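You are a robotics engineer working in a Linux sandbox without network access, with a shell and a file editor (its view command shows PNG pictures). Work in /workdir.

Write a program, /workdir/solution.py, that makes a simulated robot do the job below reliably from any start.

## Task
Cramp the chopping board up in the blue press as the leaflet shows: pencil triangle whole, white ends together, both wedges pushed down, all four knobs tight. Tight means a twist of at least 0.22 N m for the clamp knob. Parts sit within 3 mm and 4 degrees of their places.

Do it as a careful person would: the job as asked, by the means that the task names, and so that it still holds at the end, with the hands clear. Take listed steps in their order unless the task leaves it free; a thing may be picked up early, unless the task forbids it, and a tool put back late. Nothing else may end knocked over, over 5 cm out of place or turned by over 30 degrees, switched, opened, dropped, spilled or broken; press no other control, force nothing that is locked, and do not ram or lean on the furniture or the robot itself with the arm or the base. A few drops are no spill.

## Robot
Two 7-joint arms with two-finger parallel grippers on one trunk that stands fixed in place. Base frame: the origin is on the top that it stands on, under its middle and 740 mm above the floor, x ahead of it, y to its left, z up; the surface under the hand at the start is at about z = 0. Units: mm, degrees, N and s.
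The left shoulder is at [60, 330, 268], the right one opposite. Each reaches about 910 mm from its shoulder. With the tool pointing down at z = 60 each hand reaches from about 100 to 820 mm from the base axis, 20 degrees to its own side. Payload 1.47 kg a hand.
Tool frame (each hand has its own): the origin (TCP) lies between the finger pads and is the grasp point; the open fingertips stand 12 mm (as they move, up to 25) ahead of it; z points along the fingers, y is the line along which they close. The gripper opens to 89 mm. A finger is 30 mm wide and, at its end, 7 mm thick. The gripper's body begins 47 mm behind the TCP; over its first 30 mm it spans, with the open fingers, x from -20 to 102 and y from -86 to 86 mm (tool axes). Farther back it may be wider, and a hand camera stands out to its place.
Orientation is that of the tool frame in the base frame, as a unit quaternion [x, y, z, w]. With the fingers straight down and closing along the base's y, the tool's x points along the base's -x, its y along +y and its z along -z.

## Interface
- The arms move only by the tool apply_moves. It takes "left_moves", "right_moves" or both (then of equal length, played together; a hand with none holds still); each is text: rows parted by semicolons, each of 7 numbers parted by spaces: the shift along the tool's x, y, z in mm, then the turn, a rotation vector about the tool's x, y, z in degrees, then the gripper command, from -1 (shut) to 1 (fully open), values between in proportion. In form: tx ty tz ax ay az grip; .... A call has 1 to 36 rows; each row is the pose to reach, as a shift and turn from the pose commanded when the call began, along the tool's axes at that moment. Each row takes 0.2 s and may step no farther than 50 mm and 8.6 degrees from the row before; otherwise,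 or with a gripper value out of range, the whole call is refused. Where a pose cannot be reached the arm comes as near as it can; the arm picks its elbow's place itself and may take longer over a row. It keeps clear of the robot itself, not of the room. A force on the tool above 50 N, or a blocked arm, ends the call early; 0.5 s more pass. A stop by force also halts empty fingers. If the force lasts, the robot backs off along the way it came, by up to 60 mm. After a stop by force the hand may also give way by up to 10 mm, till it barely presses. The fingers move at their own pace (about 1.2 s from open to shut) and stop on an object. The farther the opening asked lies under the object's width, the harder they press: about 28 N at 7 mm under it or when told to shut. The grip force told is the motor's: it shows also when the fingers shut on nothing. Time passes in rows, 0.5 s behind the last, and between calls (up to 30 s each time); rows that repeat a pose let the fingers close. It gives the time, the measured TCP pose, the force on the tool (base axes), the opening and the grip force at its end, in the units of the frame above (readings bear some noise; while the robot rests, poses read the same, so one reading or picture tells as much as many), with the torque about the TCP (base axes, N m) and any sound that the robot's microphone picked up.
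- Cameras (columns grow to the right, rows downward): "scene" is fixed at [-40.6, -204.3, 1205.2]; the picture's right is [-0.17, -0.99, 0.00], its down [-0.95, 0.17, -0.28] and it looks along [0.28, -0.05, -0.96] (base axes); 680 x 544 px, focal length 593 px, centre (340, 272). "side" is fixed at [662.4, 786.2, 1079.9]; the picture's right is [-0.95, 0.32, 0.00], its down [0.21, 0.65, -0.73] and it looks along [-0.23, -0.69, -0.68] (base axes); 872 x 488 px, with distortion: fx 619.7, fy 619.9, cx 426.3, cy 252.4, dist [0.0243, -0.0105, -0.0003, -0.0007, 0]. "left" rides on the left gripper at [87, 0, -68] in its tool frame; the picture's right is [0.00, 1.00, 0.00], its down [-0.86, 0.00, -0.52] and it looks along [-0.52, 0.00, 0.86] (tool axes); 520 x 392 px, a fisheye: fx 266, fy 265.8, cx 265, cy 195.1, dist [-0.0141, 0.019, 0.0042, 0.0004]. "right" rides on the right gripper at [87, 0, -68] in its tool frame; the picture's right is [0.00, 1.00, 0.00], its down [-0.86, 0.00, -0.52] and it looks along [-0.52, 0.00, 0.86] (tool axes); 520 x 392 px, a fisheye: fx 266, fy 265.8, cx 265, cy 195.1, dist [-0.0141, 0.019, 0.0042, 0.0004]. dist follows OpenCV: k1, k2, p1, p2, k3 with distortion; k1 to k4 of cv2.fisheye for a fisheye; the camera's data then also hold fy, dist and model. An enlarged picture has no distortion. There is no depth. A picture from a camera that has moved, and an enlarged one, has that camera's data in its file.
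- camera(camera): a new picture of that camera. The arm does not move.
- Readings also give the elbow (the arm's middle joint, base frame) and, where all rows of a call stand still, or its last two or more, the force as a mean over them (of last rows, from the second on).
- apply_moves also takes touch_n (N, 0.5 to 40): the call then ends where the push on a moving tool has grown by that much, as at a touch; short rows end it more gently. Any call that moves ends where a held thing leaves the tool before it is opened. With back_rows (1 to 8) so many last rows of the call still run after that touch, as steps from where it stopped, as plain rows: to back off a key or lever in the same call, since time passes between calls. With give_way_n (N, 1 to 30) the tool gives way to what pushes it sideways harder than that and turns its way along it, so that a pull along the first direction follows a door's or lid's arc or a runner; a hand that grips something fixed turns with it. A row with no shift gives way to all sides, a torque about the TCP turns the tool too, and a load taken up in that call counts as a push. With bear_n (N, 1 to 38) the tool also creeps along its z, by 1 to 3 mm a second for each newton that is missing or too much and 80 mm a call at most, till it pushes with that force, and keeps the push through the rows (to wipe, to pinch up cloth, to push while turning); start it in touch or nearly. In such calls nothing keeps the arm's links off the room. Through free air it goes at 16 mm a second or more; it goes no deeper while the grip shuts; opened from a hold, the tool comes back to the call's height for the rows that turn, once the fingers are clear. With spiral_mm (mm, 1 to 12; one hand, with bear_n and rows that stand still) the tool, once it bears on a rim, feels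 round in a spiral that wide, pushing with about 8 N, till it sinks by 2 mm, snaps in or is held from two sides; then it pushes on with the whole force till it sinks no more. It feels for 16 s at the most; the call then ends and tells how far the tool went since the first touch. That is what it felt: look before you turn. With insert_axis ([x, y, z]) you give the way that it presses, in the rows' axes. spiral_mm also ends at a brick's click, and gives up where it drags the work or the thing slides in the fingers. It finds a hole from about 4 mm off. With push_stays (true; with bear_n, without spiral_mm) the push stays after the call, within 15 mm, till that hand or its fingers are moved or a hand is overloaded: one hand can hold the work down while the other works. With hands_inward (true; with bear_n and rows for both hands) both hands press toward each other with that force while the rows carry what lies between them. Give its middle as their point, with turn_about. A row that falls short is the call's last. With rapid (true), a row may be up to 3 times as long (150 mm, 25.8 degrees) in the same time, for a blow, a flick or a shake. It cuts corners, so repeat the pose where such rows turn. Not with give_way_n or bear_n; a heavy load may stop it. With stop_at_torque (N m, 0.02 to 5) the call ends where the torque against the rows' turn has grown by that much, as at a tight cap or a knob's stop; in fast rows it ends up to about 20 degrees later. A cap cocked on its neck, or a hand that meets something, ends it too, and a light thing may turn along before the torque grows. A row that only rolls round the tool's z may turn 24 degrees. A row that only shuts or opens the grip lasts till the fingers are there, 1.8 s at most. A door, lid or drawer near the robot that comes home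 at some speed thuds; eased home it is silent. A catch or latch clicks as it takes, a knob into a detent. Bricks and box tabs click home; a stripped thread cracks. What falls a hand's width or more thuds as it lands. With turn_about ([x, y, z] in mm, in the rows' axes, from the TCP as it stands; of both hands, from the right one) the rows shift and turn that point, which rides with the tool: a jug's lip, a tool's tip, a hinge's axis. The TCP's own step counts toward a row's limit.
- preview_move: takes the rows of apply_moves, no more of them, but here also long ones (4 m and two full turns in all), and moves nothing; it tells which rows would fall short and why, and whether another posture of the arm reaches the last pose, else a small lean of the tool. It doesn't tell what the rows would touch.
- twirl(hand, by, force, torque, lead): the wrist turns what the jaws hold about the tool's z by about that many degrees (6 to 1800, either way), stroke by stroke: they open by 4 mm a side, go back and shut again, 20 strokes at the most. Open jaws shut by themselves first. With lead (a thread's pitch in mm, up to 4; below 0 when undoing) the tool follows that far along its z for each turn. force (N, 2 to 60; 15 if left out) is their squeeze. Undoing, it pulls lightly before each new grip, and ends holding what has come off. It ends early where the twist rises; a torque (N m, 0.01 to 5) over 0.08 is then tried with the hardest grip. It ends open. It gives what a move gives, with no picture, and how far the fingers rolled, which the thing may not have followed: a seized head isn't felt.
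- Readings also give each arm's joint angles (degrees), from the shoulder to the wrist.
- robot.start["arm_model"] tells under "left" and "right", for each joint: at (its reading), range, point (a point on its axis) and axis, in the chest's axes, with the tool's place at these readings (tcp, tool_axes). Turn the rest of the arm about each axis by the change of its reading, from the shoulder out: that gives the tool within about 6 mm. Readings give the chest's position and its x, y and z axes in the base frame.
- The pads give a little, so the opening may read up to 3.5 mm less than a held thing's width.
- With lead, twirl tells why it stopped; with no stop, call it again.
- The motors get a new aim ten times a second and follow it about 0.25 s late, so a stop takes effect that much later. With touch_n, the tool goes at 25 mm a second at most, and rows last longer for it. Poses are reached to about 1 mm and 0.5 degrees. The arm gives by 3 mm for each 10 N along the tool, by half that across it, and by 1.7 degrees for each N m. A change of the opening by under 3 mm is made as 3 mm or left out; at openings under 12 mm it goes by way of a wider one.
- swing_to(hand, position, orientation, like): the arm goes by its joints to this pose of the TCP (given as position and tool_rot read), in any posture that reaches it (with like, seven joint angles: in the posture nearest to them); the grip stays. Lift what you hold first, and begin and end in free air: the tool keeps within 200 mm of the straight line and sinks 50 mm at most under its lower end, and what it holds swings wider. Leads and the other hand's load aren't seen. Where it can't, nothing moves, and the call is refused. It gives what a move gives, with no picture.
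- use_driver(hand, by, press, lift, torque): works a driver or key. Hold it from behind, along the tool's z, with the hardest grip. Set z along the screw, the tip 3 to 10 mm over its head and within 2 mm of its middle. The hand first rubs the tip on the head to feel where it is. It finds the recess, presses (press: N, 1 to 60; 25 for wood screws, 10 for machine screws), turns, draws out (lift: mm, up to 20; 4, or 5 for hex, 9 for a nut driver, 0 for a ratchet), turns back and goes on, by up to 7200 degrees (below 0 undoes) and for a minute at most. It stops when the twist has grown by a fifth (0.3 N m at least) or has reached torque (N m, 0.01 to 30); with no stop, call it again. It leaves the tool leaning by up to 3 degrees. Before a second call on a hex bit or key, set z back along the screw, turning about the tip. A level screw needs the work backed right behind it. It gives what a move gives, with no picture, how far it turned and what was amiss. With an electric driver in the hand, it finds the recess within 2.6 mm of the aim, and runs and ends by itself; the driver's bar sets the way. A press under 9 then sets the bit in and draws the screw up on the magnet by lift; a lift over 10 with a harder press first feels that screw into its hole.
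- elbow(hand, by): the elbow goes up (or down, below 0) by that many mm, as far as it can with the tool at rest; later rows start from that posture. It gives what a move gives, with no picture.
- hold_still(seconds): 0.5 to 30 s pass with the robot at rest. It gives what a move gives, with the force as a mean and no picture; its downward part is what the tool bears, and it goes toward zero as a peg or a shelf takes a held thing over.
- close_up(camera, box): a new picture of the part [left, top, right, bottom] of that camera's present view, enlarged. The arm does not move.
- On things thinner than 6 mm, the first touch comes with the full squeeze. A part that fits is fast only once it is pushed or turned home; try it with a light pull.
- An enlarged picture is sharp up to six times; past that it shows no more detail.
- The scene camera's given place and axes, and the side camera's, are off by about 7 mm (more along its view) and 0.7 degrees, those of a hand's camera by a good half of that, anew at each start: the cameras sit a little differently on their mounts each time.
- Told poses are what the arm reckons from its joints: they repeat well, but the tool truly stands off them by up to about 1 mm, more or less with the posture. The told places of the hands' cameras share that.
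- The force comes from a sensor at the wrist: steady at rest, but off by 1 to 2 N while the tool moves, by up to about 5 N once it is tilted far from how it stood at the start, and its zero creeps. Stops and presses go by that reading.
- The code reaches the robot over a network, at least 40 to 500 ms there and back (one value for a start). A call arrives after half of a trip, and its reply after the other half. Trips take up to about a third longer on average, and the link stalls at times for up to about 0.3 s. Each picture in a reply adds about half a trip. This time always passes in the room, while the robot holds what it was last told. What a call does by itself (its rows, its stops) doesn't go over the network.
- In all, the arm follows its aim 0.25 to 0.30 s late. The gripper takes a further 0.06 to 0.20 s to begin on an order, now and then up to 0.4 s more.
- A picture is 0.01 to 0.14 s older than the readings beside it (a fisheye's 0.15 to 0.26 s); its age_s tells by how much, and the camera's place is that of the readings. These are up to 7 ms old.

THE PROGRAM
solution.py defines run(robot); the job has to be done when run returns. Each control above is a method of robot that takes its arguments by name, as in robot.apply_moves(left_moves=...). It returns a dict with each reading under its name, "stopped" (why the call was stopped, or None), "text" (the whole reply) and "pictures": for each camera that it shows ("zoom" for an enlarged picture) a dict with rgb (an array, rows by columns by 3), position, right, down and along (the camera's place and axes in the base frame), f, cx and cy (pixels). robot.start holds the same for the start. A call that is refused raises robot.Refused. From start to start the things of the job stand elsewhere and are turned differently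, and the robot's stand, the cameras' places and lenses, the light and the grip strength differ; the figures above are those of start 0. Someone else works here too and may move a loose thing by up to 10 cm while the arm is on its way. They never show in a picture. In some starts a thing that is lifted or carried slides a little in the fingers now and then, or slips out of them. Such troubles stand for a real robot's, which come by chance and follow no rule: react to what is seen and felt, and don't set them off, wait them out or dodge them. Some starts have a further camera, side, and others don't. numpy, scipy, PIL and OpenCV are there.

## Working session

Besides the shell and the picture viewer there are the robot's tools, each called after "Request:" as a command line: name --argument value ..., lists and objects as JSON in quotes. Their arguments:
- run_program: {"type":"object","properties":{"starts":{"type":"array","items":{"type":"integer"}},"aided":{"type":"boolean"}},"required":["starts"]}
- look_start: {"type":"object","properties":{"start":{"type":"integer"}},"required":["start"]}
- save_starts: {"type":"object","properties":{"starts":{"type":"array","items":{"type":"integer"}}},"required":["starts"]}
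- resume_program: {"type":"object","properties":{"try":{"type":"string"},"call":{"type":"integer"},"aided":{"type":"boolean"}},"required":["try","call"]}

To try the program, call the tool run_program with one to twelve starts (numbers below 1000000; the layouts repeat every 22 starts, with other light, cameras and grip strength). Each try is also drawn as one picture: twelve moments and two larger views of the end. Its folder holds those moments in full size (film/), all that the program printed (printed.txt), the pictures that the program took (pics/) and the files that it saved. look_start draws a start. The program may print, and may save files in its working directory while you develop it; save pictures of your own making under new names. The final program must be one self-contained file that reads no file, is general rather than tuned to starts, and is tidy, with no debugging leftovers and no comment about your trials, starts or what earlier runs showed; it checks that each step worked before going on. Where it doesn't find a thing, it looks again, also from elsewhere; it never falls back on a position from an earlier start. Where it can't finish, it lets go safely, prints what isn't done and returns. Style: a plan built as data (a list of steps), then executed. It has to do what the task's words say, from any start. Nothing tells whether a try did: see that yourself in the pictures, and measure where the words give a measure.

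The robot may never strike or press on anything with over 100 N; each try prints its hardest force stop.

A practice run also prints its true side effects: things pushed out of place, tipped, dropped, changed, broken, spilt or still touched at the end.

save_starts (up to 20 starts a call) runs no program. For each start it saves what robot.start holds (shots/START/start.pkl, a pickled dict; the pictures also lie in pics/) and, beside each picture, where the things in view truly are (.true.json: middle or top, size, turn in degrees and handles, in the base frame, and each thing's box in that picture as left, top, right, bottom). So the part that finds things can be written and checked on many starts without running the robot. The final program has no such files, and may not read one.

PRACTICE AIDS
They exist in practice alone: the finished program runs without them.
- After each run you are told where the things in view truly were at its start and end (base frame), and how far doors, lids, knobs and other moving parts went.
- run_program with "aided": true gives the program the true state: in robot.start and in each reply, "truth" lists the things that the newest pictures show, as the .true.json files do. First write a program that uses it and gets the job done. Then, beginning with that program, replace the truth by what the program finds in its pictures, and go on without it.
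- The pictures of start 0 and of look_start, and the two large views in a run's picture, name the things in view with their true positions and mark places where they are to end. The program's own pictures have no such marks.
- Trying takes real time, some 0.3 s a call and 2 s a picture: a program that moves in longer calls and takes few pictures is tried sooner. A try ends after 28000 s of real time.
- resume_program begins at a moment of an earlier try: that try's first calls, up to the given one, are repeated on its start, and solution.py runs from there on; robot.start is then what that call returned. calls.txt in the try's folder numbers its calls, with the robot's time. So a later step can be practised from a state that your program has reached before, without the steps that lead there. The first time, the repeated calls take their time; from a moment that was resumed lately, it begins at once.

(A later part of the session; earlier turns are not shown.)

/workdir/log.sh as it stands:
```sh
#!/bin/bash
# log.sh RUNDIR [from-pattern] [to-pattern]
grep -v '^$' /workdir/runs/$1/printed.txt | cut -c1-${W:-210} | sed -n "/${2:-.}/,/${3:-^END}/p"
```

Request:
run_program --starts '[1,2,6,9,10,13]'

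```text
start 1: the program ran to its end; ended at 1925 s after 860 calls; force stops 0; side effects: none; picture: runs/025_start1/film.png
truly, at the start (base frame, mm): marked stave middle [266.0, -558.0, 10.0], turned -94.0 degrees; marked stave middle [330.0, -10.0, 10.0], turned 91.0 degrees; marked stave middle [226.0, -489.0, 10.0], turned -88.0 degrees; marked stave middle [266.0, 171.0, 10.0], turned -102.0 degrees; marked stave middle [380.0, -655.0, 10.0], turned 89.0 degrees; marked stave middle [333.0, 56.0, 10.0], turned -89.0 degrees; green packing strip middle [544.0, -194.0, 9.0], turned -2.0 degrees; clamping bar middle [325.0, 257.0, 11.0], turned 179.0 degrees; red wedge middle [517.0, 106.0, 30.0], turned 141.0 degrees; green packing strip middle [485.0, -391.0, 9.0], turned 10.0 degrees; clamping bar middle [293.0, -727.0, 11.0], turned 3.0 degrees; red wedge middle [544.0, 179.0, 30.0], turned 38.0 degrees; clamp knob middle [523.0, -777.0, 15.0], turned -95.0 degrees; clamp knob middle [616.0, -583.0, 15.0], turned -25.0 degrees; clamp knob middle [485.0, -550.0, 15.0], turned -138.0 degrees; clamp knob middle [666.0, -21.0, 15.0], turned 62.0 degrees
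truly, at the end (base frame, mm): marked stave middle [316.0, -161.0, 40.0], turned -90.0 degrees; marked stave middle [315.0, -200.0, 40.0], turned -90.0 degrees; marked stave middle [316.0, -241.0, 40.0], turned -90.0 degrees; marked stave middle [316.0, -283.0, 40.0], turned -90.0 degrees; marked stave middle [316.0, -324.0, 40.0], turned -90.0 degrees; marked stave middle [315.0, -363.0, 40.0], turned -90.0 degrees; green packing strip middle [316.0, -391.0, 39.0], turned -90.0 degrees; clamping bar middle [240.0, -270.0, 61.0], turned -90.0 degrees; red wedge middle [350.0, -406.0, 49.0], turned 90.0 degrees; green packing strip middle [315.0, -136.0, 39.0], turned 90.0 degrees; clamping bar middle [391.0, -270.0, 61.0], turned -90.0 degrees; red wedge middle [282.0, -406.0, 49.0], turned -90.0 degrees; clamp knob middle [240.0, -98.0, 87.0], turned 143.0 degrees; clamp knob middle [390.0, -442.0, 87.0], turned 60.0 degrees; clamp knob middle [390.0, -98.0, 87.0], turned 69.0 degrees; clamp knob middle [240.0, -442.0, 87.0], turned 92.0 degrees

start 2: the program ran to its end; ended at 2105 s after 985 calls; force stops 0; side effects: none; picture: runs/025_start2/film.png
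truly, at the start (base frame, mm): marked stave middle [315.0, -595.0, 10.0], turned -90.0 degrees; marked stave middle [326.0, -42.0, 10.0], turned 92.0 degrees; marked stave middle [264.0, -533.0, 10.0], turned -85.0 degrees; marked stave middle [241.0, 125.0, 10.0], turned -85.0 degrees; marked stave middle [191.0, -663.0, 10.0], turned -92.0 degrees; marked stave middle [258.0, 47.0, 10.0], turned -90.0 degrees; green packing strip middle [504.0, -157.0, 9.0], turned -161.0 degrees; clamping bar middle [279.0, 205.0, 11.0], turned 0.0 degrees; red wedge middle [291.0, 266.0, 30.0], turned -51.0 degrees; green packing strip middle [462.0, -398.0, 9.0], turned -12.0 degrees; clamping bar middle [442.0, -737.0, 11.0], turned 2.0 degrees; red wedge middle [442.0, 122.0, 30.0], turned -115.0 degrees; clamp knob middle [530.0, -462.0, 15.0], turned 19.0 degrees; clamp knob middle [575.0, -628.0, 15.0], turned 135.0 degrees; clamp knob middle [329.0, -846.0, 15.0], turned -99.0 degrees; clamp knob middle [557.0, 181.0, 15.0], turned 73.0 degrees
truly, at the end (base frame, mm): marked stave middle [316.0, -161.0, 40.0], turned -90.0 degrees; marked stave middle [315.0, -200.0, 40.0], turned -90.0 degrees; marked stave middle [316.0, -241.0, 40.0], turned -90.0 degrees; marked stave middle [316.0, -283.0, 40.0], turned -90.0 degrees; marked stave middle [316.0, -324.0, 40.0], turned -90.0 degrees; marked stave middle [316.0, -362.0, 40.0], turned -90.0 degrees; green packing strip middle [316.0, -136.0, 39.0], turned 90.0 degrees; clamping bar middle [241.0, -271.0, 61.0], turned 90.0 degrees; red wedge middle [283.0, -406.0, 50.0], turned 90.0 degrees; green packing strip middle [317.0, -391.0, 39.0], turned -90.0 degrees; clamping bar middle [391.0, -269.0, 61.0], turned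 -90.0 degrees; red wedge middle [351.0, -406.0, 49.0], turned 90.0 degrees; clamp knob middle [390.0, -98.0, 87.0], turned -146.0 degrees; clamp knob middle [240.0, -98.0, 87.0], turned -18.0 degrees; clamp knob middle [390.0, -442.0, 87.0], turned 23.0 degrees; clamp knob middle [240.0, -442.0, 87.0], turned -18.0 degrees

start 6: the program ran to its end; ended at 2318 s after 1044 calls; force stops 0; side effects: none; picture: runs/025_start6/film.png
truly, at the start (base frame, mm): marked stave middle [222.0, -603.0, 10.0], turned -100.0 degrees; marked stave middle [244.0, -16.0, 10.0], turned 92.0 degrees; marked stave middle [314.0, -528.0, 10.0], turned -92.0 degrees; marked stave middle [241.0, 129.0, 10.0], turned -88.0 degrees; marked stave middle [351.0, -832.0, 10.0], turned 106.0 degrees; marked stave middle [326.0, 55.0, 10.0], turned -86.0 degrees; green packing strip middle [515.0, -137.0, 9.0], turned 9.0 degrees; clamping bar middle [363.0, 192.0, 11.0], turned -2.0 degrees; red wedge middle [553.0, 105.0, 30.0], turned -88.0 degrees; green packing strip middle [518.0, -393.0, 9.0], turned -1.0 degrees; clamping bar middle [366.0, -731.0, 11.0], turned 0.0 degrees; red wedge middle [633.0, 63.0, 30.0], turned 59.0 degrees; clamp knob middle [573.0, -559.0, 15.0], turned -101.0 degrees; clamp knob middle [395.0, -676.0, 15.0], turned 72.0 degrees; clamp knob middle [502.0, -547.0, 15.0], turned -130.0 degrees; clamp knob middle [504.0, 269.0, 15.0], turned 11.0 degrees
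truly, at the end (base frame, mm): marked stave middle [315.0, -161.0, 40.0], turned -90.0 degrees; marked stave middle [315.0, -200.0, 40.0], turned -90.0 degrees; marked stave middle [316.0, -241.0, 40.0], turned -90.0 degrees; marked stave middle [316.0, -283.0, 40.0], turned -90.0 degrees; marked stave middle [316.0, -324.0, 40.0], turned -90.0 degrees; marked stave middle [315.0, -363.0, 40.0], turned -90.0 degrees; green packing strip middle [316.0, -391.0, 39.0], turned -90.0 degrees; clamping bar middle [241.0, -270.0, 61.0], turned -90.0 degrees; red wedge middle [350.0, -406.0, 49.0], turned 90.0 degrees; green packing strip middle [316.0, -136.0, 39.0], turned 90.0 degrees; clamping bar middle [391.0, -271.0, 61.0], turned -90.0 degrees; red wedge middle [281.0, -406.0, 50.0], turned -90.0 degrees; clamp knob middle [240.0, -98.0, 87.0], turned 122.0 degrees; clamp knob middle [390.0, -98.0, 87.0], turned -60.0 degrees; clamp knob middle [390.0, -442.0, 87.0], turned -44.0 degrees; clamp knob middle [240.0, -442.0, 87.0], turned 9.0 degrees

start 9: the program ran to its end; ended at 1777 s after 840 calls; force stops 0; side effects: none; picture: runs/025_start9/film.png
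truly, at the start (base frame, mm): marked stave middle [307.0, -590.0, 10.0], turned -95.0 degrees; marked stave middle [315.0, -25.0, 10.0], turned 82.0 degrees; marked stave middle [279.0, -506.0, 10.0], turned -101.0 degrees; marked stave middle [211.0, 125.0, 10.0], turned -91.0 degrees; marked stave middle [223.0, -668.0, 10.0], turned 95.0 degrees; marked stave middle [315.0, 55.0, 10.0], turned -90.0 degrees; green packing strip middle [473.0, -141.0, 9.0], turned -3.0 degrees; clamping bar middle [360.0, 192.0, 11.0], turned -2.0 degrees; red wedge middle [378.0, 285.0, 30.0], turned 106.0 degrees; green packing strip middle [465.0, -446.0, 9.0], turned 3.0 degrees; clamping bar middle [275.0, -754.0, 11.0], turned -175.0 degrees; red wedge middle [325.0, 249.0, 30.0], turned -94.0 degrees; clamp knob middle [585.0, -479.0, 15.0], turned -142.0 degrees; clamp knob middle [529.0, -579.0, 15.0], turned 39.0 degrees; clamp knob middle [542.0, -753.0, 15.0], turned 98.0 degrees; clamp knob middle [550.0, 133.0, 15.0], turned 110.0 degrees
truly, at the end (base frame, mm): marked stave middle [316.0, -161.0, 40.0], turned -90.0 degrees; marked stave middle [315.0, -200.0, 40.0], turned -90.0 degrees; marked stave middle [316.0, -241.0, 40.0], turned -90.0 degrees; marked stave middle [315.0, -283.0, 40.0], turned -90.0 degrees; marked stave middle [316.0, -323.0, 40.0], turned -90.0 degrees; marked stave middle [316.0, -362.0, 40.0], turned -90.0 degrees; green packing strip middle [316.0, -391.0, 39.0], turned -90.0 degrees; clamping bar middle [240.0, -271.0, 61.0], turned -90.0 degrees; red wedge middle [282.0, -406.0, 51.0], turned -90.0 degrees; green packing strip middle [315.0, -136.0, 39.0], turned 90.0 degrees; clamping bar middle [391.0, -271.0, 61.0],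 turned 90.0 degrees; red wedge middle [350.0, -406.0, 50.0], turned 90.0 degrees; clamp knob middle [390.0, -442.0, 87.0], turned -77.0 degrees; clamp knob middle [390.0, -98.0, 87.0], turned -118.0 degrees; clamp knob middle [240.0, -98.0, 87.0], turned -35.0 degrees; clamp knob middle [240.0, -442.0, 87.0], turned 112.0 degrees

start 10: the program ran to its end; ended at 1785 s after 864 calls; force stops 0; side effects: none; picture: runs/025_start10/film.png
truly, at the start (base frame, mm): marked stave middle [211.0, -597.0, 10.0], turned -81.0 degrees; marked stave middle [297.0, -31.0, 10.0], turned 103.0 degrees; marked stave middle [331.0, -513.0, 10.0], turned 93.0 degrees; marked stave middle [264.0, 150.0, 10.0], turned -74.0 degrees; marked stave middle [292.0, -673.0, 10.0], turned 86.0 degrees; marked stave middle [296.0, 54.0, 10.0], turned -90.0 degrees; green packing strip middle [508.0, -174.0, 9.0], turned -175.0 degrees; clamping bar middle [449.0, 293.0, 11.0], turned 175.0 degrees; red wedge middle [492.0, 175.0, 30.0], turned -48.0 degrees; green packing strip middle [489.0, -489.0, 9.0], turned -4.0 degrees; clamping bar middle [290.0, -759.0, 11.0], turned 7.0 degrees; red wedge middle [602.0, 59.0, 30.0], turned 68.0 degrees; clamp knob middle [498.0, -347.0, 15.0], turned 156.0 degrees; clamp knob middle [408.0, -582.0, 15.0], turned 79.0 degrees; clamp knob middle [532.0, -650.0, 15.0], turned -10.0 degrees; clamp knob middle [415.0, 222.0, 15.0], turned 64.0 degrees
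truly, at the end (base frame, mm): marked stave middle [316.0, -161.0, 40.0], turned -90.0 degrees; marked stave middle [315.0, -200.0, 40.0], turned -90.0 degrees; marked stave middle [316.0, -241.0, 40.0], turned -90.0 degrees; marked stave middle [315.0, -283.0, 40.0], turned -90.0 degrees; marked stave middle [316.0, -324.0, 40.0], turned -90.0 degrees; marked stave middle [316.0, -363.0, 40.0], turned -90.0 degrees; green packing strip middle [315.0, -391.0, 39.0], turned 90.0 degrees; clamping bar middle [241.0, -270.0, 61.0], turned 90.0 degrees; red wedge middle [350.0, -406.0, 49.0], turned 90.0 degrees; green packing strip middle [314.0, -136.0, 39.0], turned 90.0 degrees; clamping bar middle [391.0, -270.0, 61.0], turned -90.0 degrees; red wedge middle [282.0, -406.0, 51.0], turned -90.0 degrees; clamp knob middle [390.0, -442.0, 87.0], turned -155.0 degrees; clamp knob middle [390.0, -98.0, 87.0], turned -67.0 degrees; clamp knob middle [240.0, -98.0, 87.0], turned -158.0 degrees; clamp knob middle [240.0, -442.0, 87.0], turned 61.0 degrees

start 13: the program ran to its end; ended at 1316 s after 628 calls; force stops 0; side effects: none; picture: runs/025_start13/film.png
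truly, at the start (base frame, mm): marked stave middle [243.0, -596.0, 10.0], turned -79.0 degrees; marked stave middle [217.0, -39.0, 10.0], turned 108.0 degrees; marked stave middle [246.0, -491.0, 10.0], turned -93.0 degrees; marked stave middle [333.0, 122.0, 10.0], turned -90.0 degrees; marked stave middle [391.0, -676.0, 10.0], turned 86.0 degrees; marked stave middle [315.0, 55.0, 10.0], turned -90.0 degrees; green packing strip middle [543.0, -235.0, 9.0], turned -2.0 degrees; clamping bar middle [392.0, 191.0, 11.0], turned 1.0 degrees; red wedge middle [507.0, -71.0, 30.0], turned 22.0 degrees; green packing strip middle [477.0, -416.0, 9.0], turned -18.0 degrees; clamping bar middle [339.0, -742.0, 11.0], turned 2.0 degrees; red wedge middle [430.0, -12.0, 30.0], turned 28.0 degrees; clamp knob middle [433.0, -812.0, 15.0], turned 100.0 degrees; clamp knob middle [397.0, -595.0, 15.0], turned -95.0 degrees; clamp knob middle [500.0, -576.0, 15.0], turned 81.0 degrees; clamp knob middle [226.0, 259.0, 15.0], turned 51.0 degrees
truly, at the end (base frame, mm): marked stave middle [315.0, -161.0, 40.0], turned -90.0 degrees; marked stave middle [315.0, -200.0, 40.0], turned -90.0 degrees; marked stave middle [316.0, -241.0, 40.0], turned -90.0 degrees; marked stave middle [315.0, -283.0, 40.0], turned -90.0 degrees; marked stave middle [316.0, -324.0, 40.0], turned -90.0 degrees; marked stave middle [316.0, -363.0, 40.0], turned -90.0 degrees; green packing strip middle [315.0, -391.0, 39.0], turned -90.0 degrees; clamping bar middle [239.0, -270.0, 61.0], turned -90.0 degrees; red wedge middle [281.0, -406.0, 51.0], turned -90.0 degrees; green packing strip middle [315.0, -136.0, 39.0], turned -90.0 degrees; clamping bar middle [389.0, -271.0, 61.0], turned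 -90.0 degrees; red wedge middle [349.0, -406.0, 50.0], turned -90.0 degrees; clamp knob middle [240.0, -98.0, 88.0], turned -129.0 degrees; clamp knob middle [390.0, -98.0, 88.0], turned -3.0 degrees; clamp knob middle [390.0, -442.0, 88.0], turned 106.0 degrees; clamp knob middle [226.0, 259.0, 15.0], turned 51.0 degrees
```

```bash
cd /workdir && grep -E '!!|^END|Not done|cramped|missing' runs/025_start*/printed.txt | cut -c1-220; W=170 ./log.sh runs/025_start13 | tail -50
```

```text
runs/025_start1/printed.txt:    missing []
runs/025_start1/printed.txt:The board is cramped up.
runs/025_start1/printed.txt:END calls 860 pics 68 t1925.1 real2411
runs/025_start10/printed.txt:    missing []
runs/025_start10/printed.txt:The board is cramped up.
runs/025_start10/printed.txt:END calls 864 pics 69 t1784.5 real2264
runs/025_start13/printed.txt:    missing []
runs/025_start13/printed.txt:!!TROUBLE the right arm has no clear way
runs/025_start13/printed.txt:!!TROUBLE the right arm has no clear way
runs/025_start13/printed.txt:!!TROUBLE the right arm has no clear way
runs/025_start13/printed.txt:!!TROUBLE the right arm has no clear way
runs/025_start13/printed.txt:!!TROUBLE the right arm has no clear way
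runs/025_start13/printed.txt:!!TROUBLE the right arm has no clear way
runs/025_start13/printed.txt:Not done: start a knob on its stud; run the knob down; seat a bar's knobs evenly; seat a bar's knobs evenly; tighten a knob; tighten a knob; tighten a knob; tighten a knob; tighten a knob; ti
runs/025_start13/printed.txt:END calls 628 pics 71 t1316.3 real1383
runs/025_start2/printed.txt:    missing []
runs/025_start2/printed.txt:!!TROUBLE the right arm refused a move: it found no way there; nothing moved
runs/025_start2/printed.txt:!!TROUBLE the right arm refused a move: it found no way there; nothing moved
runs/025_start2/printed.txt:!!TROUBLE the right arm refused a move: it found no way there; nothing moved
runs/025_start2/printed.txt:!!TROUBLE the right arm refused a move: it found no way there; nothing moved
runs/025_start2/printed.txt:The board is cramped up.
runs/025_start2/printed.txt:END calls 985 pics 86 t2105.3 real2529
runs/025_start6/printed.txt:    missing []
runs/025_start6/printed.txt:!!TROUBLE the right arm refused a move: it found no way there; nothing moved
runs/025_start6/printed.txt:!!TROUBLE the right arm refused a move: it found no way there; nothing moved
runs/025_start6/printed.txt:!!TROUBLE the right arm refused a move: it found no way there; nothing moved
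runs/025_start6/printed.txt:!!TROUBLE the right arm refused a move: it found no way there; nothing moved
runs/025_start6/printed.txt:!!TROUBLE a finger met something beside the stave 4
runs/025_start6/printed.txt:The board is cramped up.
runs/025_start6/printed.txt:END calls 1044 pics 123 t2318.0 real2739
runs/025_start9/printed.txt:    missing []
runs/025_start9/printed.txt:!!TROUBLE a finger met something beside the stave 4
runs/025_start9/printed.txt:The board is cramped up.
runs/025_start9/printed.txt:END calls 840 pics 74 t1776.8 real2263grep: /workdir/runs/runs/025_start13/printed.txt: No such file or directory
```

```bash
cd /workdir && sed -n 294,394p src/e_job.py; cat src/d_arm.py
```

```text
                return
        if self.locate(self.nearest_arm(part.at[:3, 3]), part, yaw_of(part.at)):
            self.loosen(part)

    def drag(self, arm, part, way):
        """Slides a part by that way, with the shut fingertips pressed on its top."""
        middle = np.array(part.at[:3, 3])
        line = middle + np.outer(np.arange(40), (0, 0, 1))
        tips = flat(*line[part.distance(line) < 0][-1], yaw_of(part.at)) @ DOWN
        arm.opening = 0
        tools = (backed(tips @ flat(yaw=turn) @ turned(y=pitch), fingertip(0))
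                 for pitch in (0, 20, -20) for turn in (0, 180, 90, -90))
        tool = next((tool for tool in tools if arm.reaches(tool) and arm.reaches(flat(*way) @ tool)
                     and arm.room(raised(tool, 12), 4) >= 4), None)
        if tool is None:
            raise Trouble(f"the {part.name} is out of reach")
        arm.travel(raised(tool, 25))
        arm.grip(0)
        arm.feel(raised(tool, -8), 2, 1.5)
        arm.bear(7)
        arm.follow(arm.line(arm.tool, flat(*way) @ arm.tool, 2), bear_n=7)
        arm.lift(30)
        part.at = flat(*way) @ part.at

    def loosen(self, part):
        """Drags a part that leaves the fingers no room to where it has the most."""
        arm, things = self.nearest_arm(part.at[:3, 3]), self.bench.things(part)
        core = moved(part.at, part.shape.points * (1 - 3 / part.shape.size))
        core = core[core[:, 2] > core[:, 2].min() + 4]

        def gain(way):
            if min(clearance(core + share * way, things, 1) for share in (0.3, 0.6, 1)) <= 0:
                return -1
            return clearance(core + way, things) - 0.1 * norm(way) + 10 * (arm.polar(flat(*way) @ part.at)[0] > 230)
        self.drag(arm, part, max((flat(yaw=yaw_of(part.at) + turn)[:3, 0] * length
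                                  for turn in range(0, 360, 45) for length in (12, 25, 50)), key=gain))
        part.lose()

    def put_aside(self, arm):
        """Puts the held part down, to be looked at afresh: it may not have sat in the fingers as it seemed to."""
        part = arm.held
        for moves, resting in ways_down(part, arm.hold, arm.width):
            place = self.spare_place(arm, part, arm.hold, resting, moves, {})
            if place is not None:
                set_down(arm, place)
                return part.lose()
        raise Trouble(f"there is no free place for the {part.name}")

    def recover(self):
        """After trouble, gets both hands empty and clear of the work."""
        for arm in self.arms.values():
            if not arm.held and arm.width > arm.opening + 5:
                arm.grip(arm.width + 7)
            if not arm.held and tilt_of(arm.tool @ DOWN) > 30:
                arm.move(backed(arm.tool, 60), 15)
            if arm.tool[2, 3] < CARRY_HEIGHT + 25:
                arm.lift(CARRY_HEIGHT + 30 - arm.tool[2, 3])
            if arm.held:
                self.put_aside(arm)

    # -- checking

    def in_press(self, at):
        return inv(self.press) @ at

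    def offset(self, part, place):
        """How far the part is from its place: along the press's x, y and z, and by which angle."""
        at = self.in_press(part.at)
        turns = (0,) if part.kind == "stave" else (0, 180)
        return *(at - place)[:3, 3], min(norm(turn_of(inv(place) @ at @ flat(yaw=turn))) for turn in turns)

    def lies_near(self, part, place, leeway):
        return (np.abs(self.offset(part, place)) < leeway).all()

    def inspect(self, part, place, least=0.6):
        """Looks how a part in the press lies."""
        at = self.press @ place
        view = self.use("right").look_at(at[:3, 3], yaw_of(at) + 90, max(260, 0.8 * part.shape.size[0]))
        blockers = self.bench.near(at, part.shape.radius, part)
        fits = [settle(part.shape, at @ flat(*shift), [view], (4, 3, 2, 1.5), blockers)
                for shift in ((0, 0), (0, -4), (0, -9), (0, 6), (-7, 0), (-15, 0), (7, 0))]
        part.at, fit = max(fits, key=lambda found: found[1].support + 0.04 * (found is fits[0]))
        if fit.support < least:
            part.lose()
            raise Trouble(f"the {part.name} is not seen at its place")

    def done(self, part, place):
        part.place, part.at, self.part = place, self.press @ place, None

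    # -- strips and staves

    def lower_onto_rails(self, place, gap, floor):
        """Lays the held part down that far from its place; the fingertips stay above the floor height."""
        arm, part = self.arm, self.arm.held
        back = 4 if part.kind == "stave" else 0
        arm.travel(arm.carrying(self.press @ flat(-back, -gap, 70) @ place))
        arm.check_hold()
        drop = floor - (arm.carrying(place) @ pose((0, 0, fingertip(arm.width))))[2, 3]

        def over(x, y, z):
            return arm.carrying(self.press @ flat(x, y, max(z, drop)) @ place)
# ---------------------------------------------------------------- an arm

WIDE_OPEN = 89.0
SHOULDER_HEIGHT, WRIST_BACK, WRIST_OUT = 268.0, 247.0, 76.0
FOLDED, STRETCHED, MOST_TWIST = 132.0, 642.0, 160.0
CARRY_HEIGHT = 130.0
PARKING_BEARINGS = {"left": 105.0, "right": -55.0}
CAMERA = np.array([87.0, 0.0, -68.0])


class Arm:
    """One arm with its gripper and camera, and what it holds."""

    def __init__(self, robot, side, bench):
        self.robot, self.side, self.bench = robot, side, bench
        self.base, self.eye = ARM_BASES[side], Eye()
        self.handed = 1 if side == "right" else -1
        self.other_shoulder = SHOULDERS["left" if side == "right" else "right"]
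        self.held = self.hold = self.held_width = None
        self.read(robot.start)
        self.opening = self.width

    def read(self, reply):
        def reading(name):
            return np.array(reply[f"{self.side}_{name}"], float)
        self.tool = pose(reading("position"), Rotation.from_quat(reading("tool_rot")).as_rotvec(degrees=True))
        self.force, self.moment, self.joints = reading("force"), reading("moment"), reading("joint angles")
        self.elbow = reading("elbow")
        self.width, self.stopped = float(reading("gripper_width")), reply["stopped"] or ""
        if self.held and self.width < self.held_width - 5:
            part, self.held = self.held, None
            part.last_seen = self.held_at()
            raise Trouble(f"the {part.name} slipped out of the fingers")

    # -- reach and room

    def polar(self, tool):
        """A tool pose as radius, bearing, height, twist and two angles of lean."""
        offset = tool[:2, 3] - self.base
        bearing = np.degrees(np.arctan2(offset[1], offset[0]))
        local = flat(yaw=-bearing) @ tool @ DOWN
        lean = unit(np.cross((0, 0, 1), local[:3, 2])) * tilt_of(local)
        return np.array([norm(offset), bearing, tool[2, 3], yaw_of(turned(*-lean) @ local), lean[0], lean[1]])

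    def from_polar(self, radius, bearing, height, twist, *lean):
        return flat(*self.base, 0, bearing) @ pose((radius, 0, height), (*lean, 0)) @ flat(yaw=twist) @ DOWN

    def reaches(self, tool):
        wrist = tool[:3, 3] - WRIST_BACK * tool[:3, 2]
        out = norm(wrist[:2] - self.base) - WRIST_OUT
        stretch = np.hypot(out, wrist[2] - SHOULDER_HEIGHT)
        twist, _, inward = self.polar(tool)[3:]
        spare = 45 * (tilt_of(tool @ DOWN) > 30)
        return (out > 20 + spare and FOLDED + spare <= stretch <= STRETCHED - spare
                and abs(twist) <= MOST_TWIST + 0.5 - 0.7 * spare and inward > -28)

    def obstacles(self, part):
        return self.bench.near(part.at, part.shape.radius + 330, part) + [self.other_shoulder]

    def room(self, tool, enough, hold=None, part=None):
        """How much room the hand has at that pose, with what it holds."""
        part, hold = part or self.held, self.hold if hold is None else hold
        points = hand_points(tool, part.shape.size[1] if part else self.opening)
        if part:
            points = np.vstack([points, moved(tool @ hold, part.shape.points)])
        return min(clearance(points, self.bench.things(part) + [self.other_shoulder], enough), points[:, 2].min())

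    # -- moving

    def order(self, control, **details):
        try:
            self.read(control(**details))
        except self.robot.Refused as refusal:
            raise Trouble(f"the {self.side} arm refused a move: {refusal}") from refusal

    def play(self, rows, **options):
        """Sends rows of shift and turn; tells whether one of the options ended them early."""
        grip = np.clip(2 * self.opening / WIDE_OPEN - 1, -1, 1)
        text = "; ".join(" ".join(f"{value:.3f}" for value in (*row, grip)) for row in rows)
        self.order(self.robot.apply_moves, **{f"{self.side}_moves": text}, **options)
        if self.stopped and not options:
            raise Trouble(f"the {self.side} arm was stopped: {self.stopped}")
        return bool(self.stopped)

    def follow(self, poses, rest=2, **options):
        for start in range(0, len(poses), 20):
            ways = [inv(self.tool) @ goal for goal in poses[start:start + 20]]
            if self.play([(*way[:3, 3], *turn_of(way)) for way in self.line(np.eye(4), ways[0], 48, 8.4) + ways[1:]
                          + ways[-1:] * rest], **options):
                return True
            short = inv(self.tool) @ poses[start + len(ways) - 1]
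            if not options and (norm(short[:3, 3]) > 15 or norm(turn_of(short)) > 6):
                raise Trouble(f"the {self.side} arm fell short of its aim")
        return False

    @staticmethod
    def line(first, last, step, turn=7.5):
        way = inv(first) @ last
        count = int(max(norm(way[:3, 3]) / step, norm(turn_of(way)) / turn)) + 1
        return [between(first, last, (k + 1) / count) for k in range(count)]

    def move(self, goal, step=30):
        self.follow(self.line(self.tool, goal, step))

    def feel(self, goal, force, step=3):
        """Goes toward the goal slowly; tells whether it touched something on the way."""
        return self.follow(self.line(self.tool, goal, step), touch_n=force)

    def shift(self, way):
        self.play([(*way @ self.tool[:3, :3], 0, 0, 0)] * 2)

    def press(self, goal, most, patience=0, along=(0, 0, -1)):
        """Pushes straight to the goal with that force at most, making up for how the arm gives; then eases off."""
        aim, unloaded, stalls, along = self.tool[:3, 3].copy(), self.force, 0, np.array(along)
        for _ in range(50):
            way, force = goal[:3, 3] - self.tool[:3, 3], self.force - unloaded
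            left, push = way @ along, -force @ along
            stalls += push > most
            if left < 0.4 or stalls > patience:
                break
            ahead = 0 if push > most else np.clip(left, 1.4, 2.5 if push < most - 8 else 1.4)
            step = 0.7 * (way - left * along) + 0.2 * (force + push * along) + ahead * along
            self.shift(step)
            aim += step
        self.shift(self.tool[:3, 3] - aim)

    def lift(self, by):
        self.move(raised(self.tool, by), 15)

    def arc(self, start, end, height, bulge):
        """A way round the arm's base, no lower than that height, as a list of poses."""
        start, end = start.copy(), end.copy()
        start[2], end[2] = max(start[2], height), max(end[2], height)
        change = end - start
        length = norm([abs(change[0]) + 3 * abs(bulge), np.radians(change[1]) * max(start[0], end[0]), change[2]])
        count = int(max(length / 38, np.hypot(change[1] + change[3], norm(change[4:]) + 0.5 * abs(change[1])) / 7)) + 1
        poses = []
        for share in np.linspace(0, 1, count + 1):
            radius, *rest = start + share * change
            farthest = WRIST_OUT + np.sqrt(STRETCHED ** 2 - (rest[1] + WRIST_BACK - SHOULDER_HEIGHT) ** 2)
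            poses.append(self.from_polar(min(radius + bulge * np.sin(np.pi * share), max(farthest, min(start[0], end[0]))), *rest))
        return poses

    def raise_elbow(self, leeway=75):
        """Lifts the elbow when it has drifted aside from the line between the shoulder and the wrist."""
        x, y = unit(backed(self.tool, WRIST_BACK)[:2, 3] - self.base)
        if abs((self.elbow[:2] - self.base) @ (-y, x)) > leeway:
            self.order(self.robot.elbow, hand=self.side, by=250)

    def unwind(self):
        """Swings the upper arm, which twists as the arm moves about, back to its plain posture; this is done high up."""
        _, bearing, _, twist = self.polar(self.tool)[:4]
        bearing = self.handed * min(self.handed * bearing, 55)
        high = self.from_polar(410, bearing, 360, np.clip(twist, -120, 120), 0, 0)
        self.go_round(high, CARRY_HEIGHT)
        self.raise_elbow(30)
        self.order(self.robot.swing_to, hand=self.side, position=high[:3, 3].tolist(),
                   orientation=Rotation.from_matrix(high[:3, :3]).as_quat().tolist(),
                   like=[self.handed * bearing, -12, 0, 110, 0, 80, self.joints[6]])

    def travel(self, goal, lowest=CARRY_HEIGHT):
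        if abs(self.joints[2]) > 70 and abs(self.polar(goal)[1] - self.polar(self.tool)[1]) > 15:
            self.unwind()
        self.raise_elbow()
        self.go_round(goal, lowest)
        self.raise_elbow()

    def go_round(self, goal, lowest):
        """Goes up, round and down to the goal, on the lowest way that has room."""
        start, end = self.polar(self.tool), self.polar(goal)
        wound = -self.handed * self.joints[6]
        start[3] = wound + wrapped(start[3] - wound)
        best, way = 1.0, None
        for height, bulge in itertools.product((lowest, 170, 230, 340), (0, 70, -70, 150)):
            poses = self.arc(start, end, height, bulge)
            if bulge >= 0 or min(self.polar(tool)[0] for tool in poses) > 220:
                room = min(self.room(tool, 16) for tool in poses)
                if room > best + 0.5:
                    best, way = room, poses
                if room >= 16:
                    break
        if way is None:
            raise Trouble(f"the {self.side} arm has no clear way")
        stops = [self.tool] + way + [goal]
        self.follow([tool for first, last in zip(stops, stops[1:]) if not np.allclose(first, last, atol=0.02)
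                     for tool in self.line(first, last, 45)] or [goal])

    def clear_of(self, tool):
        """The nearest pose with room: above that one with a part in hand, else back along the fingers."""
        poses = [raised(tool, by) if self.held else backed(tool, by) for by in range(14, 150, 8)]
        return next((near for near in poses if self.room(near, 14) >= 14), poses[-1])

    def park(self):
        parked = self.from_polar(420, PARKING_BEARINGS[self.side], 360, 0, 0, 0)
        if norm(self.tool[:3, 3] - parked[:3, 3]) > 20:
            self.travel(parked)

    def grip(self, opening):
        self.opening = opening
        self.play([np.zeros(6)])

    def let_go(self, margin):
        part, self.held = self.held, None
        part.put(self.tool @ self.hold)
        self.grip(min(self.width + margin, WIDE_OPEN))

    def roll(self, angle, step, **options):
        count = int(abs(angle) / step - 1e-6) + 1
        return self.play([(0, 0, 0, 0, 0, angle * (k + 1) / count) for k in range(count)], **options)

    def bear(self, force, seconds=0.6, **options):
        return self.play([np.zeros(6)] * round(5 * seconds), bear_n=force, **options)

    # -- looking

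    def look(self):
        picture = self.robot.camera(camera=self.side)["pictures"][self.side]
        return View(picture, self.eye, self.tool, self.width)

    @staticmethod
    def viewpoint(x, y, height, yaw, pitch):
        """The tool pose that puts the camera at that place."""
        return flat(x, y, height, yaw) @ DOWN @ turned(y=pitch) @ pose(-CAMERA)

    def look_at(self, point, yaw, height=230):
        """Takes a picture from above that point, or from as near to that as the arm can."""
        self.opening = WIDE_OPEN
        inward = unit(self.base - point[:2])
        for back, up, turn in itertools.product((0, 50, -50, 110, 180), (0, 70, 150), (0, 180, 90, -90)):
            tool = self.viewpoint(*(point[:2] + back * inward), height + up, yaw + turn, 20)
            if self.reaches(tool) and self.room(tool, 20) >= 20:
                self.travel(tool)
                return self.look()
        raise Trouble(f"the {self.side} hand can't look there")

    def check_hold(self):
        """Sees how the held part lies in the fingers now."""
        view, pads = self.look(), pose((0, 0, fingertip(self.width) - 6))

        def refit(hold):
            def placing(values, _):
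                return self.tool @ pads @ pose(values[:3], (0, values[3], values[4])) @ inv(pads) @ hold
            fit = align(self.held.shape, [view], placing, (1, 0.3, 2, 1.5, 0.3), (6, 4, 3, 2, 1.5, 1.5))
            return fit.support, inv(self.tool) @ placing(fit.values, view)
        support, hold = refit(self.hold)
        if support < 0.65:
            slides = [pose((dx, 0, dz)) @ pads @ turned(y=pitch) @ inv(pads) @ self.hold
                      for dx, dz, pitch in itertools.product((-7, 0, 7), (0, 6), (-8, 0, 8))]
            support, hold = max([(support + 0.12, hold)] + [refit(slid) for slid in slides], key=lambda found: found[0])
        if support < 0.5:
            raise Trouble(f"the {self.held.name} is not seen in the fingers")
        self.hold = hold

    def carrying(self, at):
        """The tool pose that puts the held part at that pose."""
        return at @ inv(self.hold)

    def held_at(self):
        return self.tool @ self.hold
```

```bash
cd /workdir && cat log.sh; cat dev/hooks.py; W=170 ./log.sh 025_start13 | tail -60
```

```text
#!/bin/bash
# log.sh RUNDIR [from-pattern] [to-pattern]
grep -v '^$' /workdir/runs/$1/printed.txt | cut -c1-${W:-210} | sed -n "/${2:-.}/,/${3:-^END}/p"


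# ================= dev hooks
import time as _time, functools as _ft, traceback as _tb, pickle as _pk
np.set_printoptions(precision=1, suppress=True, linewidth=200)
_S = dict(calls=0, pics=0, t=0, depth=0, job=None)
def _p(at):
    return 'None' if at is None else f"({at[0,3]:.1f},{at[1,3]:.1f},{at[2,3]:.1f} y{yaw_of(at):.1f} t{min(tilt_of(at),180-tilt_of(at)):.1f})"
def _s(v):
    if isinstance(v, np.ndarray) and v.shape == (4, 4): return _p(v)
    if isinstance(v, Thing): return v.name + _p(v.at)
    if isinstance(v, Arm): return v.side
    if isinstance(v, Grasp): return f"G[{v.score:.1f} {_p(v.tool)} o{v.opening:.0f}]"
    if isinstance(v, Fit): return f"Fit[s{v.support:.2f} seen{v.seen:.2f} {np.round(v.values,1)}]"
    if isinstance(v, (float, np.floating)): return f"{v:.2f}"
    if isinstance(v, (Job, Bench, View, Eye, Shape)) or callable(v): return ''
    if isinstance(v, (list, tuple)): return '[' + ','.join(_s(x) for x in v[:5]).strip(',') + ']'
    return str(v)
def _trace(owner, name, after=None, enter=False):
    f = getattr(owner, name, None) if owner else globals().get(name)
    if f is None: return
    static = owner and isinstance(owner.__dict__.get(name), staticmethod)
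    @_ft.wraps(f)
    def g(*a, **k):
        head = name + '(' + ' '.join(x for x in [_s(v) for v in a] + [f'{n}={_s(v)}' for n, v in k.items()] if x) + ')'
        if enter: print(f"#{_S['calls']} t{_S['t']:.0f} >> {head}")
        r = f(*a, **k)
        if not enter or r is not None: print(f"#{_S['calls']}   {head} -> {_s(r)} {after(*a) if after else ''}")
        return r
    if owner: setattr(owner, name, staticmethod(g) if static else g)
    else: globals()[name] = g
def _st(a, *_):
    s = f"| {_p(a.tool)} f{a.force} m{np.round(a.moment*100).astype(int)} w{a.width}"
    if a.held is not None: s += ' part' + _p(inv(a.bench.press.at) @ a.tool @ a.hold)
    return s + (' STOP:' + a.stopped[:90] if a.stopped and 'as was asked' not in a.stopped else '')
for _n in ('feel', 'bear', 'roll', 'grip', 'shift'): _trace(Arm, _n, _st)
_trace(Arm, 'travel', lambda a, g, *_: f"err{a.tool[:3,3]-g[:3,3]} q{a.joints.round()}")
_trace(Arm, 'unwind', enter=True)
_trace(Arm, 'look', lambda a: f"pic{_S['pics']}")
_trace(Arm, 'check_hold', lambda a: 'hold' + _p(a.hold) + str(turn_of(DOWN @ a.hold).round(1)))
for _n in ('fetch', 'search', 'put_aside', 'recover', 'lower_onto_rails', 'shove', 'push_down', 'wind', 'rearrange', 'over_studs', 'slide_wedge', 'drag', 'loosen', 'search_near', 'spare_place'): _trace(Job, _n, enter=True)
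_trace(Job, 'locate', lambda j, a, p, *_: _s(p)); _trace(Job, 'inspect', lambda j, p, place, *_: str(np.array(j.offset(p, place))) + ' sup ' + ' '.join(f'{v:.2f}' for v in _S.pop('sup', [])))
_trace(Bench, 'find_fallen')
for _n in ('pick_up', 'set_down'): _trace(None, _n, enter=True)
_trace(None, 'calibrate')
_trace(Thing, 'lose')
_align = align
def align(*a, **k):
    r = _align(*a, **k)
    import sys
    who = sys._getframe(1).f_code.co_name, sys._getframe(2).f_code.co_name
    if who[0] == 'refit' and who[1] == 'check_hold' : print('      ', who[1], _s(r))
    if 'inspect' in who: _S.setdefault('sup', []).append(r.support)
    return r
class _Robot:
    def __init__(s, r): s.r = r; s.start = r.start; s.Refused = r.Refused
    def __getattr__(s, n):
        def f(*a, **k):
            _S['calls'] += 1
            r = getattr(s.r, n)(*a, **k)
            _S['t'] = r.get('time', _S['t']) or _S['t']; _S['pics'] += len(r.get('pictures') or {})
            if 'crack' in r['text']: print('!!SOUND crack')
            if n in ('elbow', 'swing_to'): print('   ', n, k, r.get(k['hand'] + '_joint angles'))
            return r
        return f
def _dump(job):
    import json
    def r(a): return None if a is None else np.round(a, 5).tolist()
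    b = job.bench
    return json.dumps(dict(things=[(r(t.at), r(t.place), r(t.last_seen), getattr(t, 'height', None)) for t in [b.press, b.leaflet, b.rack] + b.parts],
        border=r(b.border), eyes=[(r(a.eye.mount), r(a.eye.tint)) for a in job.arms.values()]))
def _load(job, text):
    import json
    d = json.loads(text); b = job.bench
    def r(a): return None if a is None else np.array(a)
    for t, (at, place, seen, h) in zip([b.press, b.leaflet, b.rack] + b.parts, d['things']):
        t.at, t.place, t.last_seen, t.height = r(at), r(place), r(seen), h
        if seen is not None and t.last_seen.shape == (3,): t.last_seen = flat(*seen)
    b.border = np.float32(d['border'])
    for a, (m, t) in zip(job.arms.values(), d['eyes']): a.eye.mount, a.eye.tint, a.eye.calibrated = r(m), r(t), True
def _wrapstep(n, st):
    def skill(job, **k):
        _S['job'] = job
        if _S.get('state'): _load(job, _S.pop('state'))
        if n and _S.get('step') != n:
            with open('states.txt', 'a') as f: f.write(f"{n} {_S['calls']} {_dump(job)}\n")
        _S['step'] = n
        print(f"#{_S['calls']} t{_S['t']:.0f} ===== {n} {st.what} {k} real{_time.time()-_S['t0']:.0f}")
        st.skill(job, **k)
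        if st.skill.__name__ == 'survey':
            for t in job.bench.things(): print('   ', _s(t), end='')
            print('\n    missing', [p.name for p in job.bench.parts if p.at is None])
    return Step(st.what, skill, st.details)
PLAN = [_wrapstep(n, st) for n, st in enumerate(PLAN)]
_attempt = attempt
def attempt(action):
    def act():
        try: action()
        except Trouble: print('!!TROUBLE', end=' '); raise
    return _attempt(act)
_run = run
def run(robot):
    _S['t0'] = _time.time()
    try: _run(_Robot(robot))
    except Exception: print('!!CRASH', _tb.format_exc())
    print(f"END calls {_S['calls']} pics {_S['pics']} t{_S['t']} real{_time.time()-_S['t0']:.0f}")
    print('\n' * 3000)
#598   wind(knob(238.6,-97.5,87.0 y-0.0 t0.0) 5.66 24) -> False 
#599   grip(right 45) -> None | (241.1,-98.4,114.5 y-12.4 t0.5) f[-0.4  0.3 -1.2] m[-5 -6  0] w44.4
#600 t1272 ===== 22 start a knob on its stud {'x': -75.0, 'y': -172.0} real1350
#600 t1272 >> fetch(knob)
    elbow {'hand': 'right', 'by': 250} [49.0, -30.2, 3.5, 157.4, 2.1, 52.9, 63.1]
#603   travel(right (280.9,241.9,136.3 y163.2 t20.0)) -> None err[ 0.3 -0.5  0.4] q[  55.   36.   10.   84.   15.   65. -107.]
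#604   look(right) ->  pic66
#604   locate(right knob(224.9,258.8,15.0 y-1.8 t0.0) 73.21) -> True knob(225.4,258.6,15.0 y-1.8 t0.0)
#604 t1282 >> pick_up(right knob(225.4,258.6,15.0 y-1.8 t0.0) G[6.0 (225.4,258.6,40.8 y73.2 t0.0) o54])
!!TROUBLE the right arm has no clear way
#604 t1282 >> recover()
#605   grip(right 95.80) -> None | (281.2,241.3,136.8 y163.3 t20.1) f[-0.4  0.4 -1.3] m[-5  1  3] w88.8
#606 t1284 ===== 22 start a knob on its stud {'x': -75.0, 'y': -172.0} real1358
#606 t1284 >> fetch(knob)
#607   travel(right (281.4,241.7,136.3 y163.2 t20.0)) -> None err[ 0.6 -0.4 -0.1] q[  54.   36.   10.   84.   15.   65. -107.]
#608   look(right) ->  pic67
#608   locate(right knob(225.4,258.6,15.0 y-1.8 t0.0) 73.21) -> True knob(225.4,258.3,15.0 y-1.8 t0.0)
#608 t1286 >> pick_up(right knob(225.4,258.3,15.0 y-1.8 t0.0) G[6.0 (225.4,258.3,40.8 y73.2 t0.0) o54])
!!TROUBLE the right arm has no clear way
#608 t1286 >> recover()
#609   grip(right 95.80) -> None | (282.0,241.3,136.3 y163.3 t20.1) f[-0.1  0.7 -1.2] m[-11   6   5] w88.8
#610 t1289 ===== 22 start a knob on its stud {'x': -75.0, 'y': -172.0} real1362
#610 t1289 >> fetch(knob)
#611   travel(right (281.4,241.4,136.3 y163.2 t20.0)) -> None err[ 0.2 -0.6 -0.3] q[  56.   36.    8.   84.   16.   66. -108.]
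#612   look(right) ->  pic68
#612   locate(right knob(225.4,258.3,15.0 y-1.8 t0.0) 73.20) -> True knob(225.4,258.7,15.0 y-1.8 t0.0)
#612 t1290 >> pick_up(right knob(225.4,258.7,15.0 y-1.8 t0.0) G[6.0 (225.4,258.7,40.8 y73.2 t0.0) o54])
!!TROUBLE the right arm has no clear way
#612 t1290 >> recover()
#613   grip(right 95.80) -> None | (281.6,240.9,136.2 y163.3 t20.0) f[-0.2  0.5 -1.5] m[-7  7  4] w88.8
#614 t1293 ===== 22 start a knob on its stud {'x': -75.0, 'y': -172.0} real1365
#614 t1293 >> fetch(knob)
#615   travel(right (281.4,241.8,136.3 y163.2 t20.0)) -> None err[-0.1 -0.  -0.2] q[  56.   36.    9.   84.   16.   66. -108.]
#616   look(right) ->  pic69
#616   locate(right knob(225.4,258.7,15.0 y-1.8 t0.0) 73.20) -> True knob(225.2,258.7,15.0 y-1.8 t0.0)
#616 t1295 >> pick_up(right knob(225.2,258.7,15.0 y-1.8 t0.0) G[6.0 (225.2,258.7,40.8 y73.2 t0.0) o54])
!!TROUBLE the right arm has no clear way
#616 t1295 >> recover()
#617   grip(right 95.80) -> None | (281.3,241.9,136.3 y163.3 t20.0) f[ 0.1  0.4 -1.5] m[-6 11  3] w88.8
#618 t1298 ===== 22 start a knob on its stud {'x': -75.0, 'y': -172.0} real1369
#618 t1298 >> fetch(knob)
#619   travel(right (281.2,241.8,136.3 y163.2 t20.0)) -> None err[-0.2  1.  -0. ] q[  55.   36.   10.   83.   16.   66. -107.]
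#620   look(right) ->  pic70
#620   locate(right knob(225.2,258.7,15.0 y-1.8 t0.0) 73.19) -> True knob(225.4,258.6,15.0 y-1.8 t0.0)
#620 t1299 >> pick_up(right knob(225.4,258.6,15.0 y-1.8 t0.0) G[6.0 (225.4,258.6,40.8 y73.2 t0.0) o54])
!!TROUBLE the right arm has no clear way
#620 t1299 >> recover()
#621   grip(right 95.80) -> None | (281.0,242.8,136.5 y163.3 t20.0) f[ 0.3  0.4 -1.5] m[-7 13  4] w88.8
#622 t1302 ===== 22 start a knob on its stud {'x': -75.0, 'y': -172.0} real1373
#622 t1302 >> fetch(knob)
#623   travel(right (281.4,241.7,136.3 y163.2 t20.0)) -> None err[0.1 0.  0.3] q[  55.   36.   10.   84.   15.   65. -107.]
#624   look(right) ->  pic71
#624   locate(right knob(225.4,258.6,15.0 y-1.8 t0.0) 73.19) -> True knob(225.3,258.5,15.0 y-1.8 t0.0)
#624 t1304 >> pick_up(right knob(225.3,258.5,15.0 y-1.8 t0.0) G[6.0 (225.3,258.5,40.8 y73.2 t0.0) o54])
!!TROUBLE the right arm has no clear way
#624 t1304 >> recover()
#625   grip(right 95.80) -> None | (281.4,241.6,136.6 y162.9 t20.0) f[ 0.1  0.4 -1.5] m[-5 10  3] w88.8
#628   travel(right (300.9,-674.0,360.0 y-55.0 t0.0)) -> None err[ 1.2 -0.2  0. ] q[ -2. -16. -45. 107. -12.  85.  10.]
Not done: start a knob on its stud; run the knob down; seat a bar's knobs evenly; seat a bar's knobs evenly; tighten a knob; tighten a knob; tighten a knob; tighten a kno
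END calls 628 pics 71 t1316.3 real1383
```

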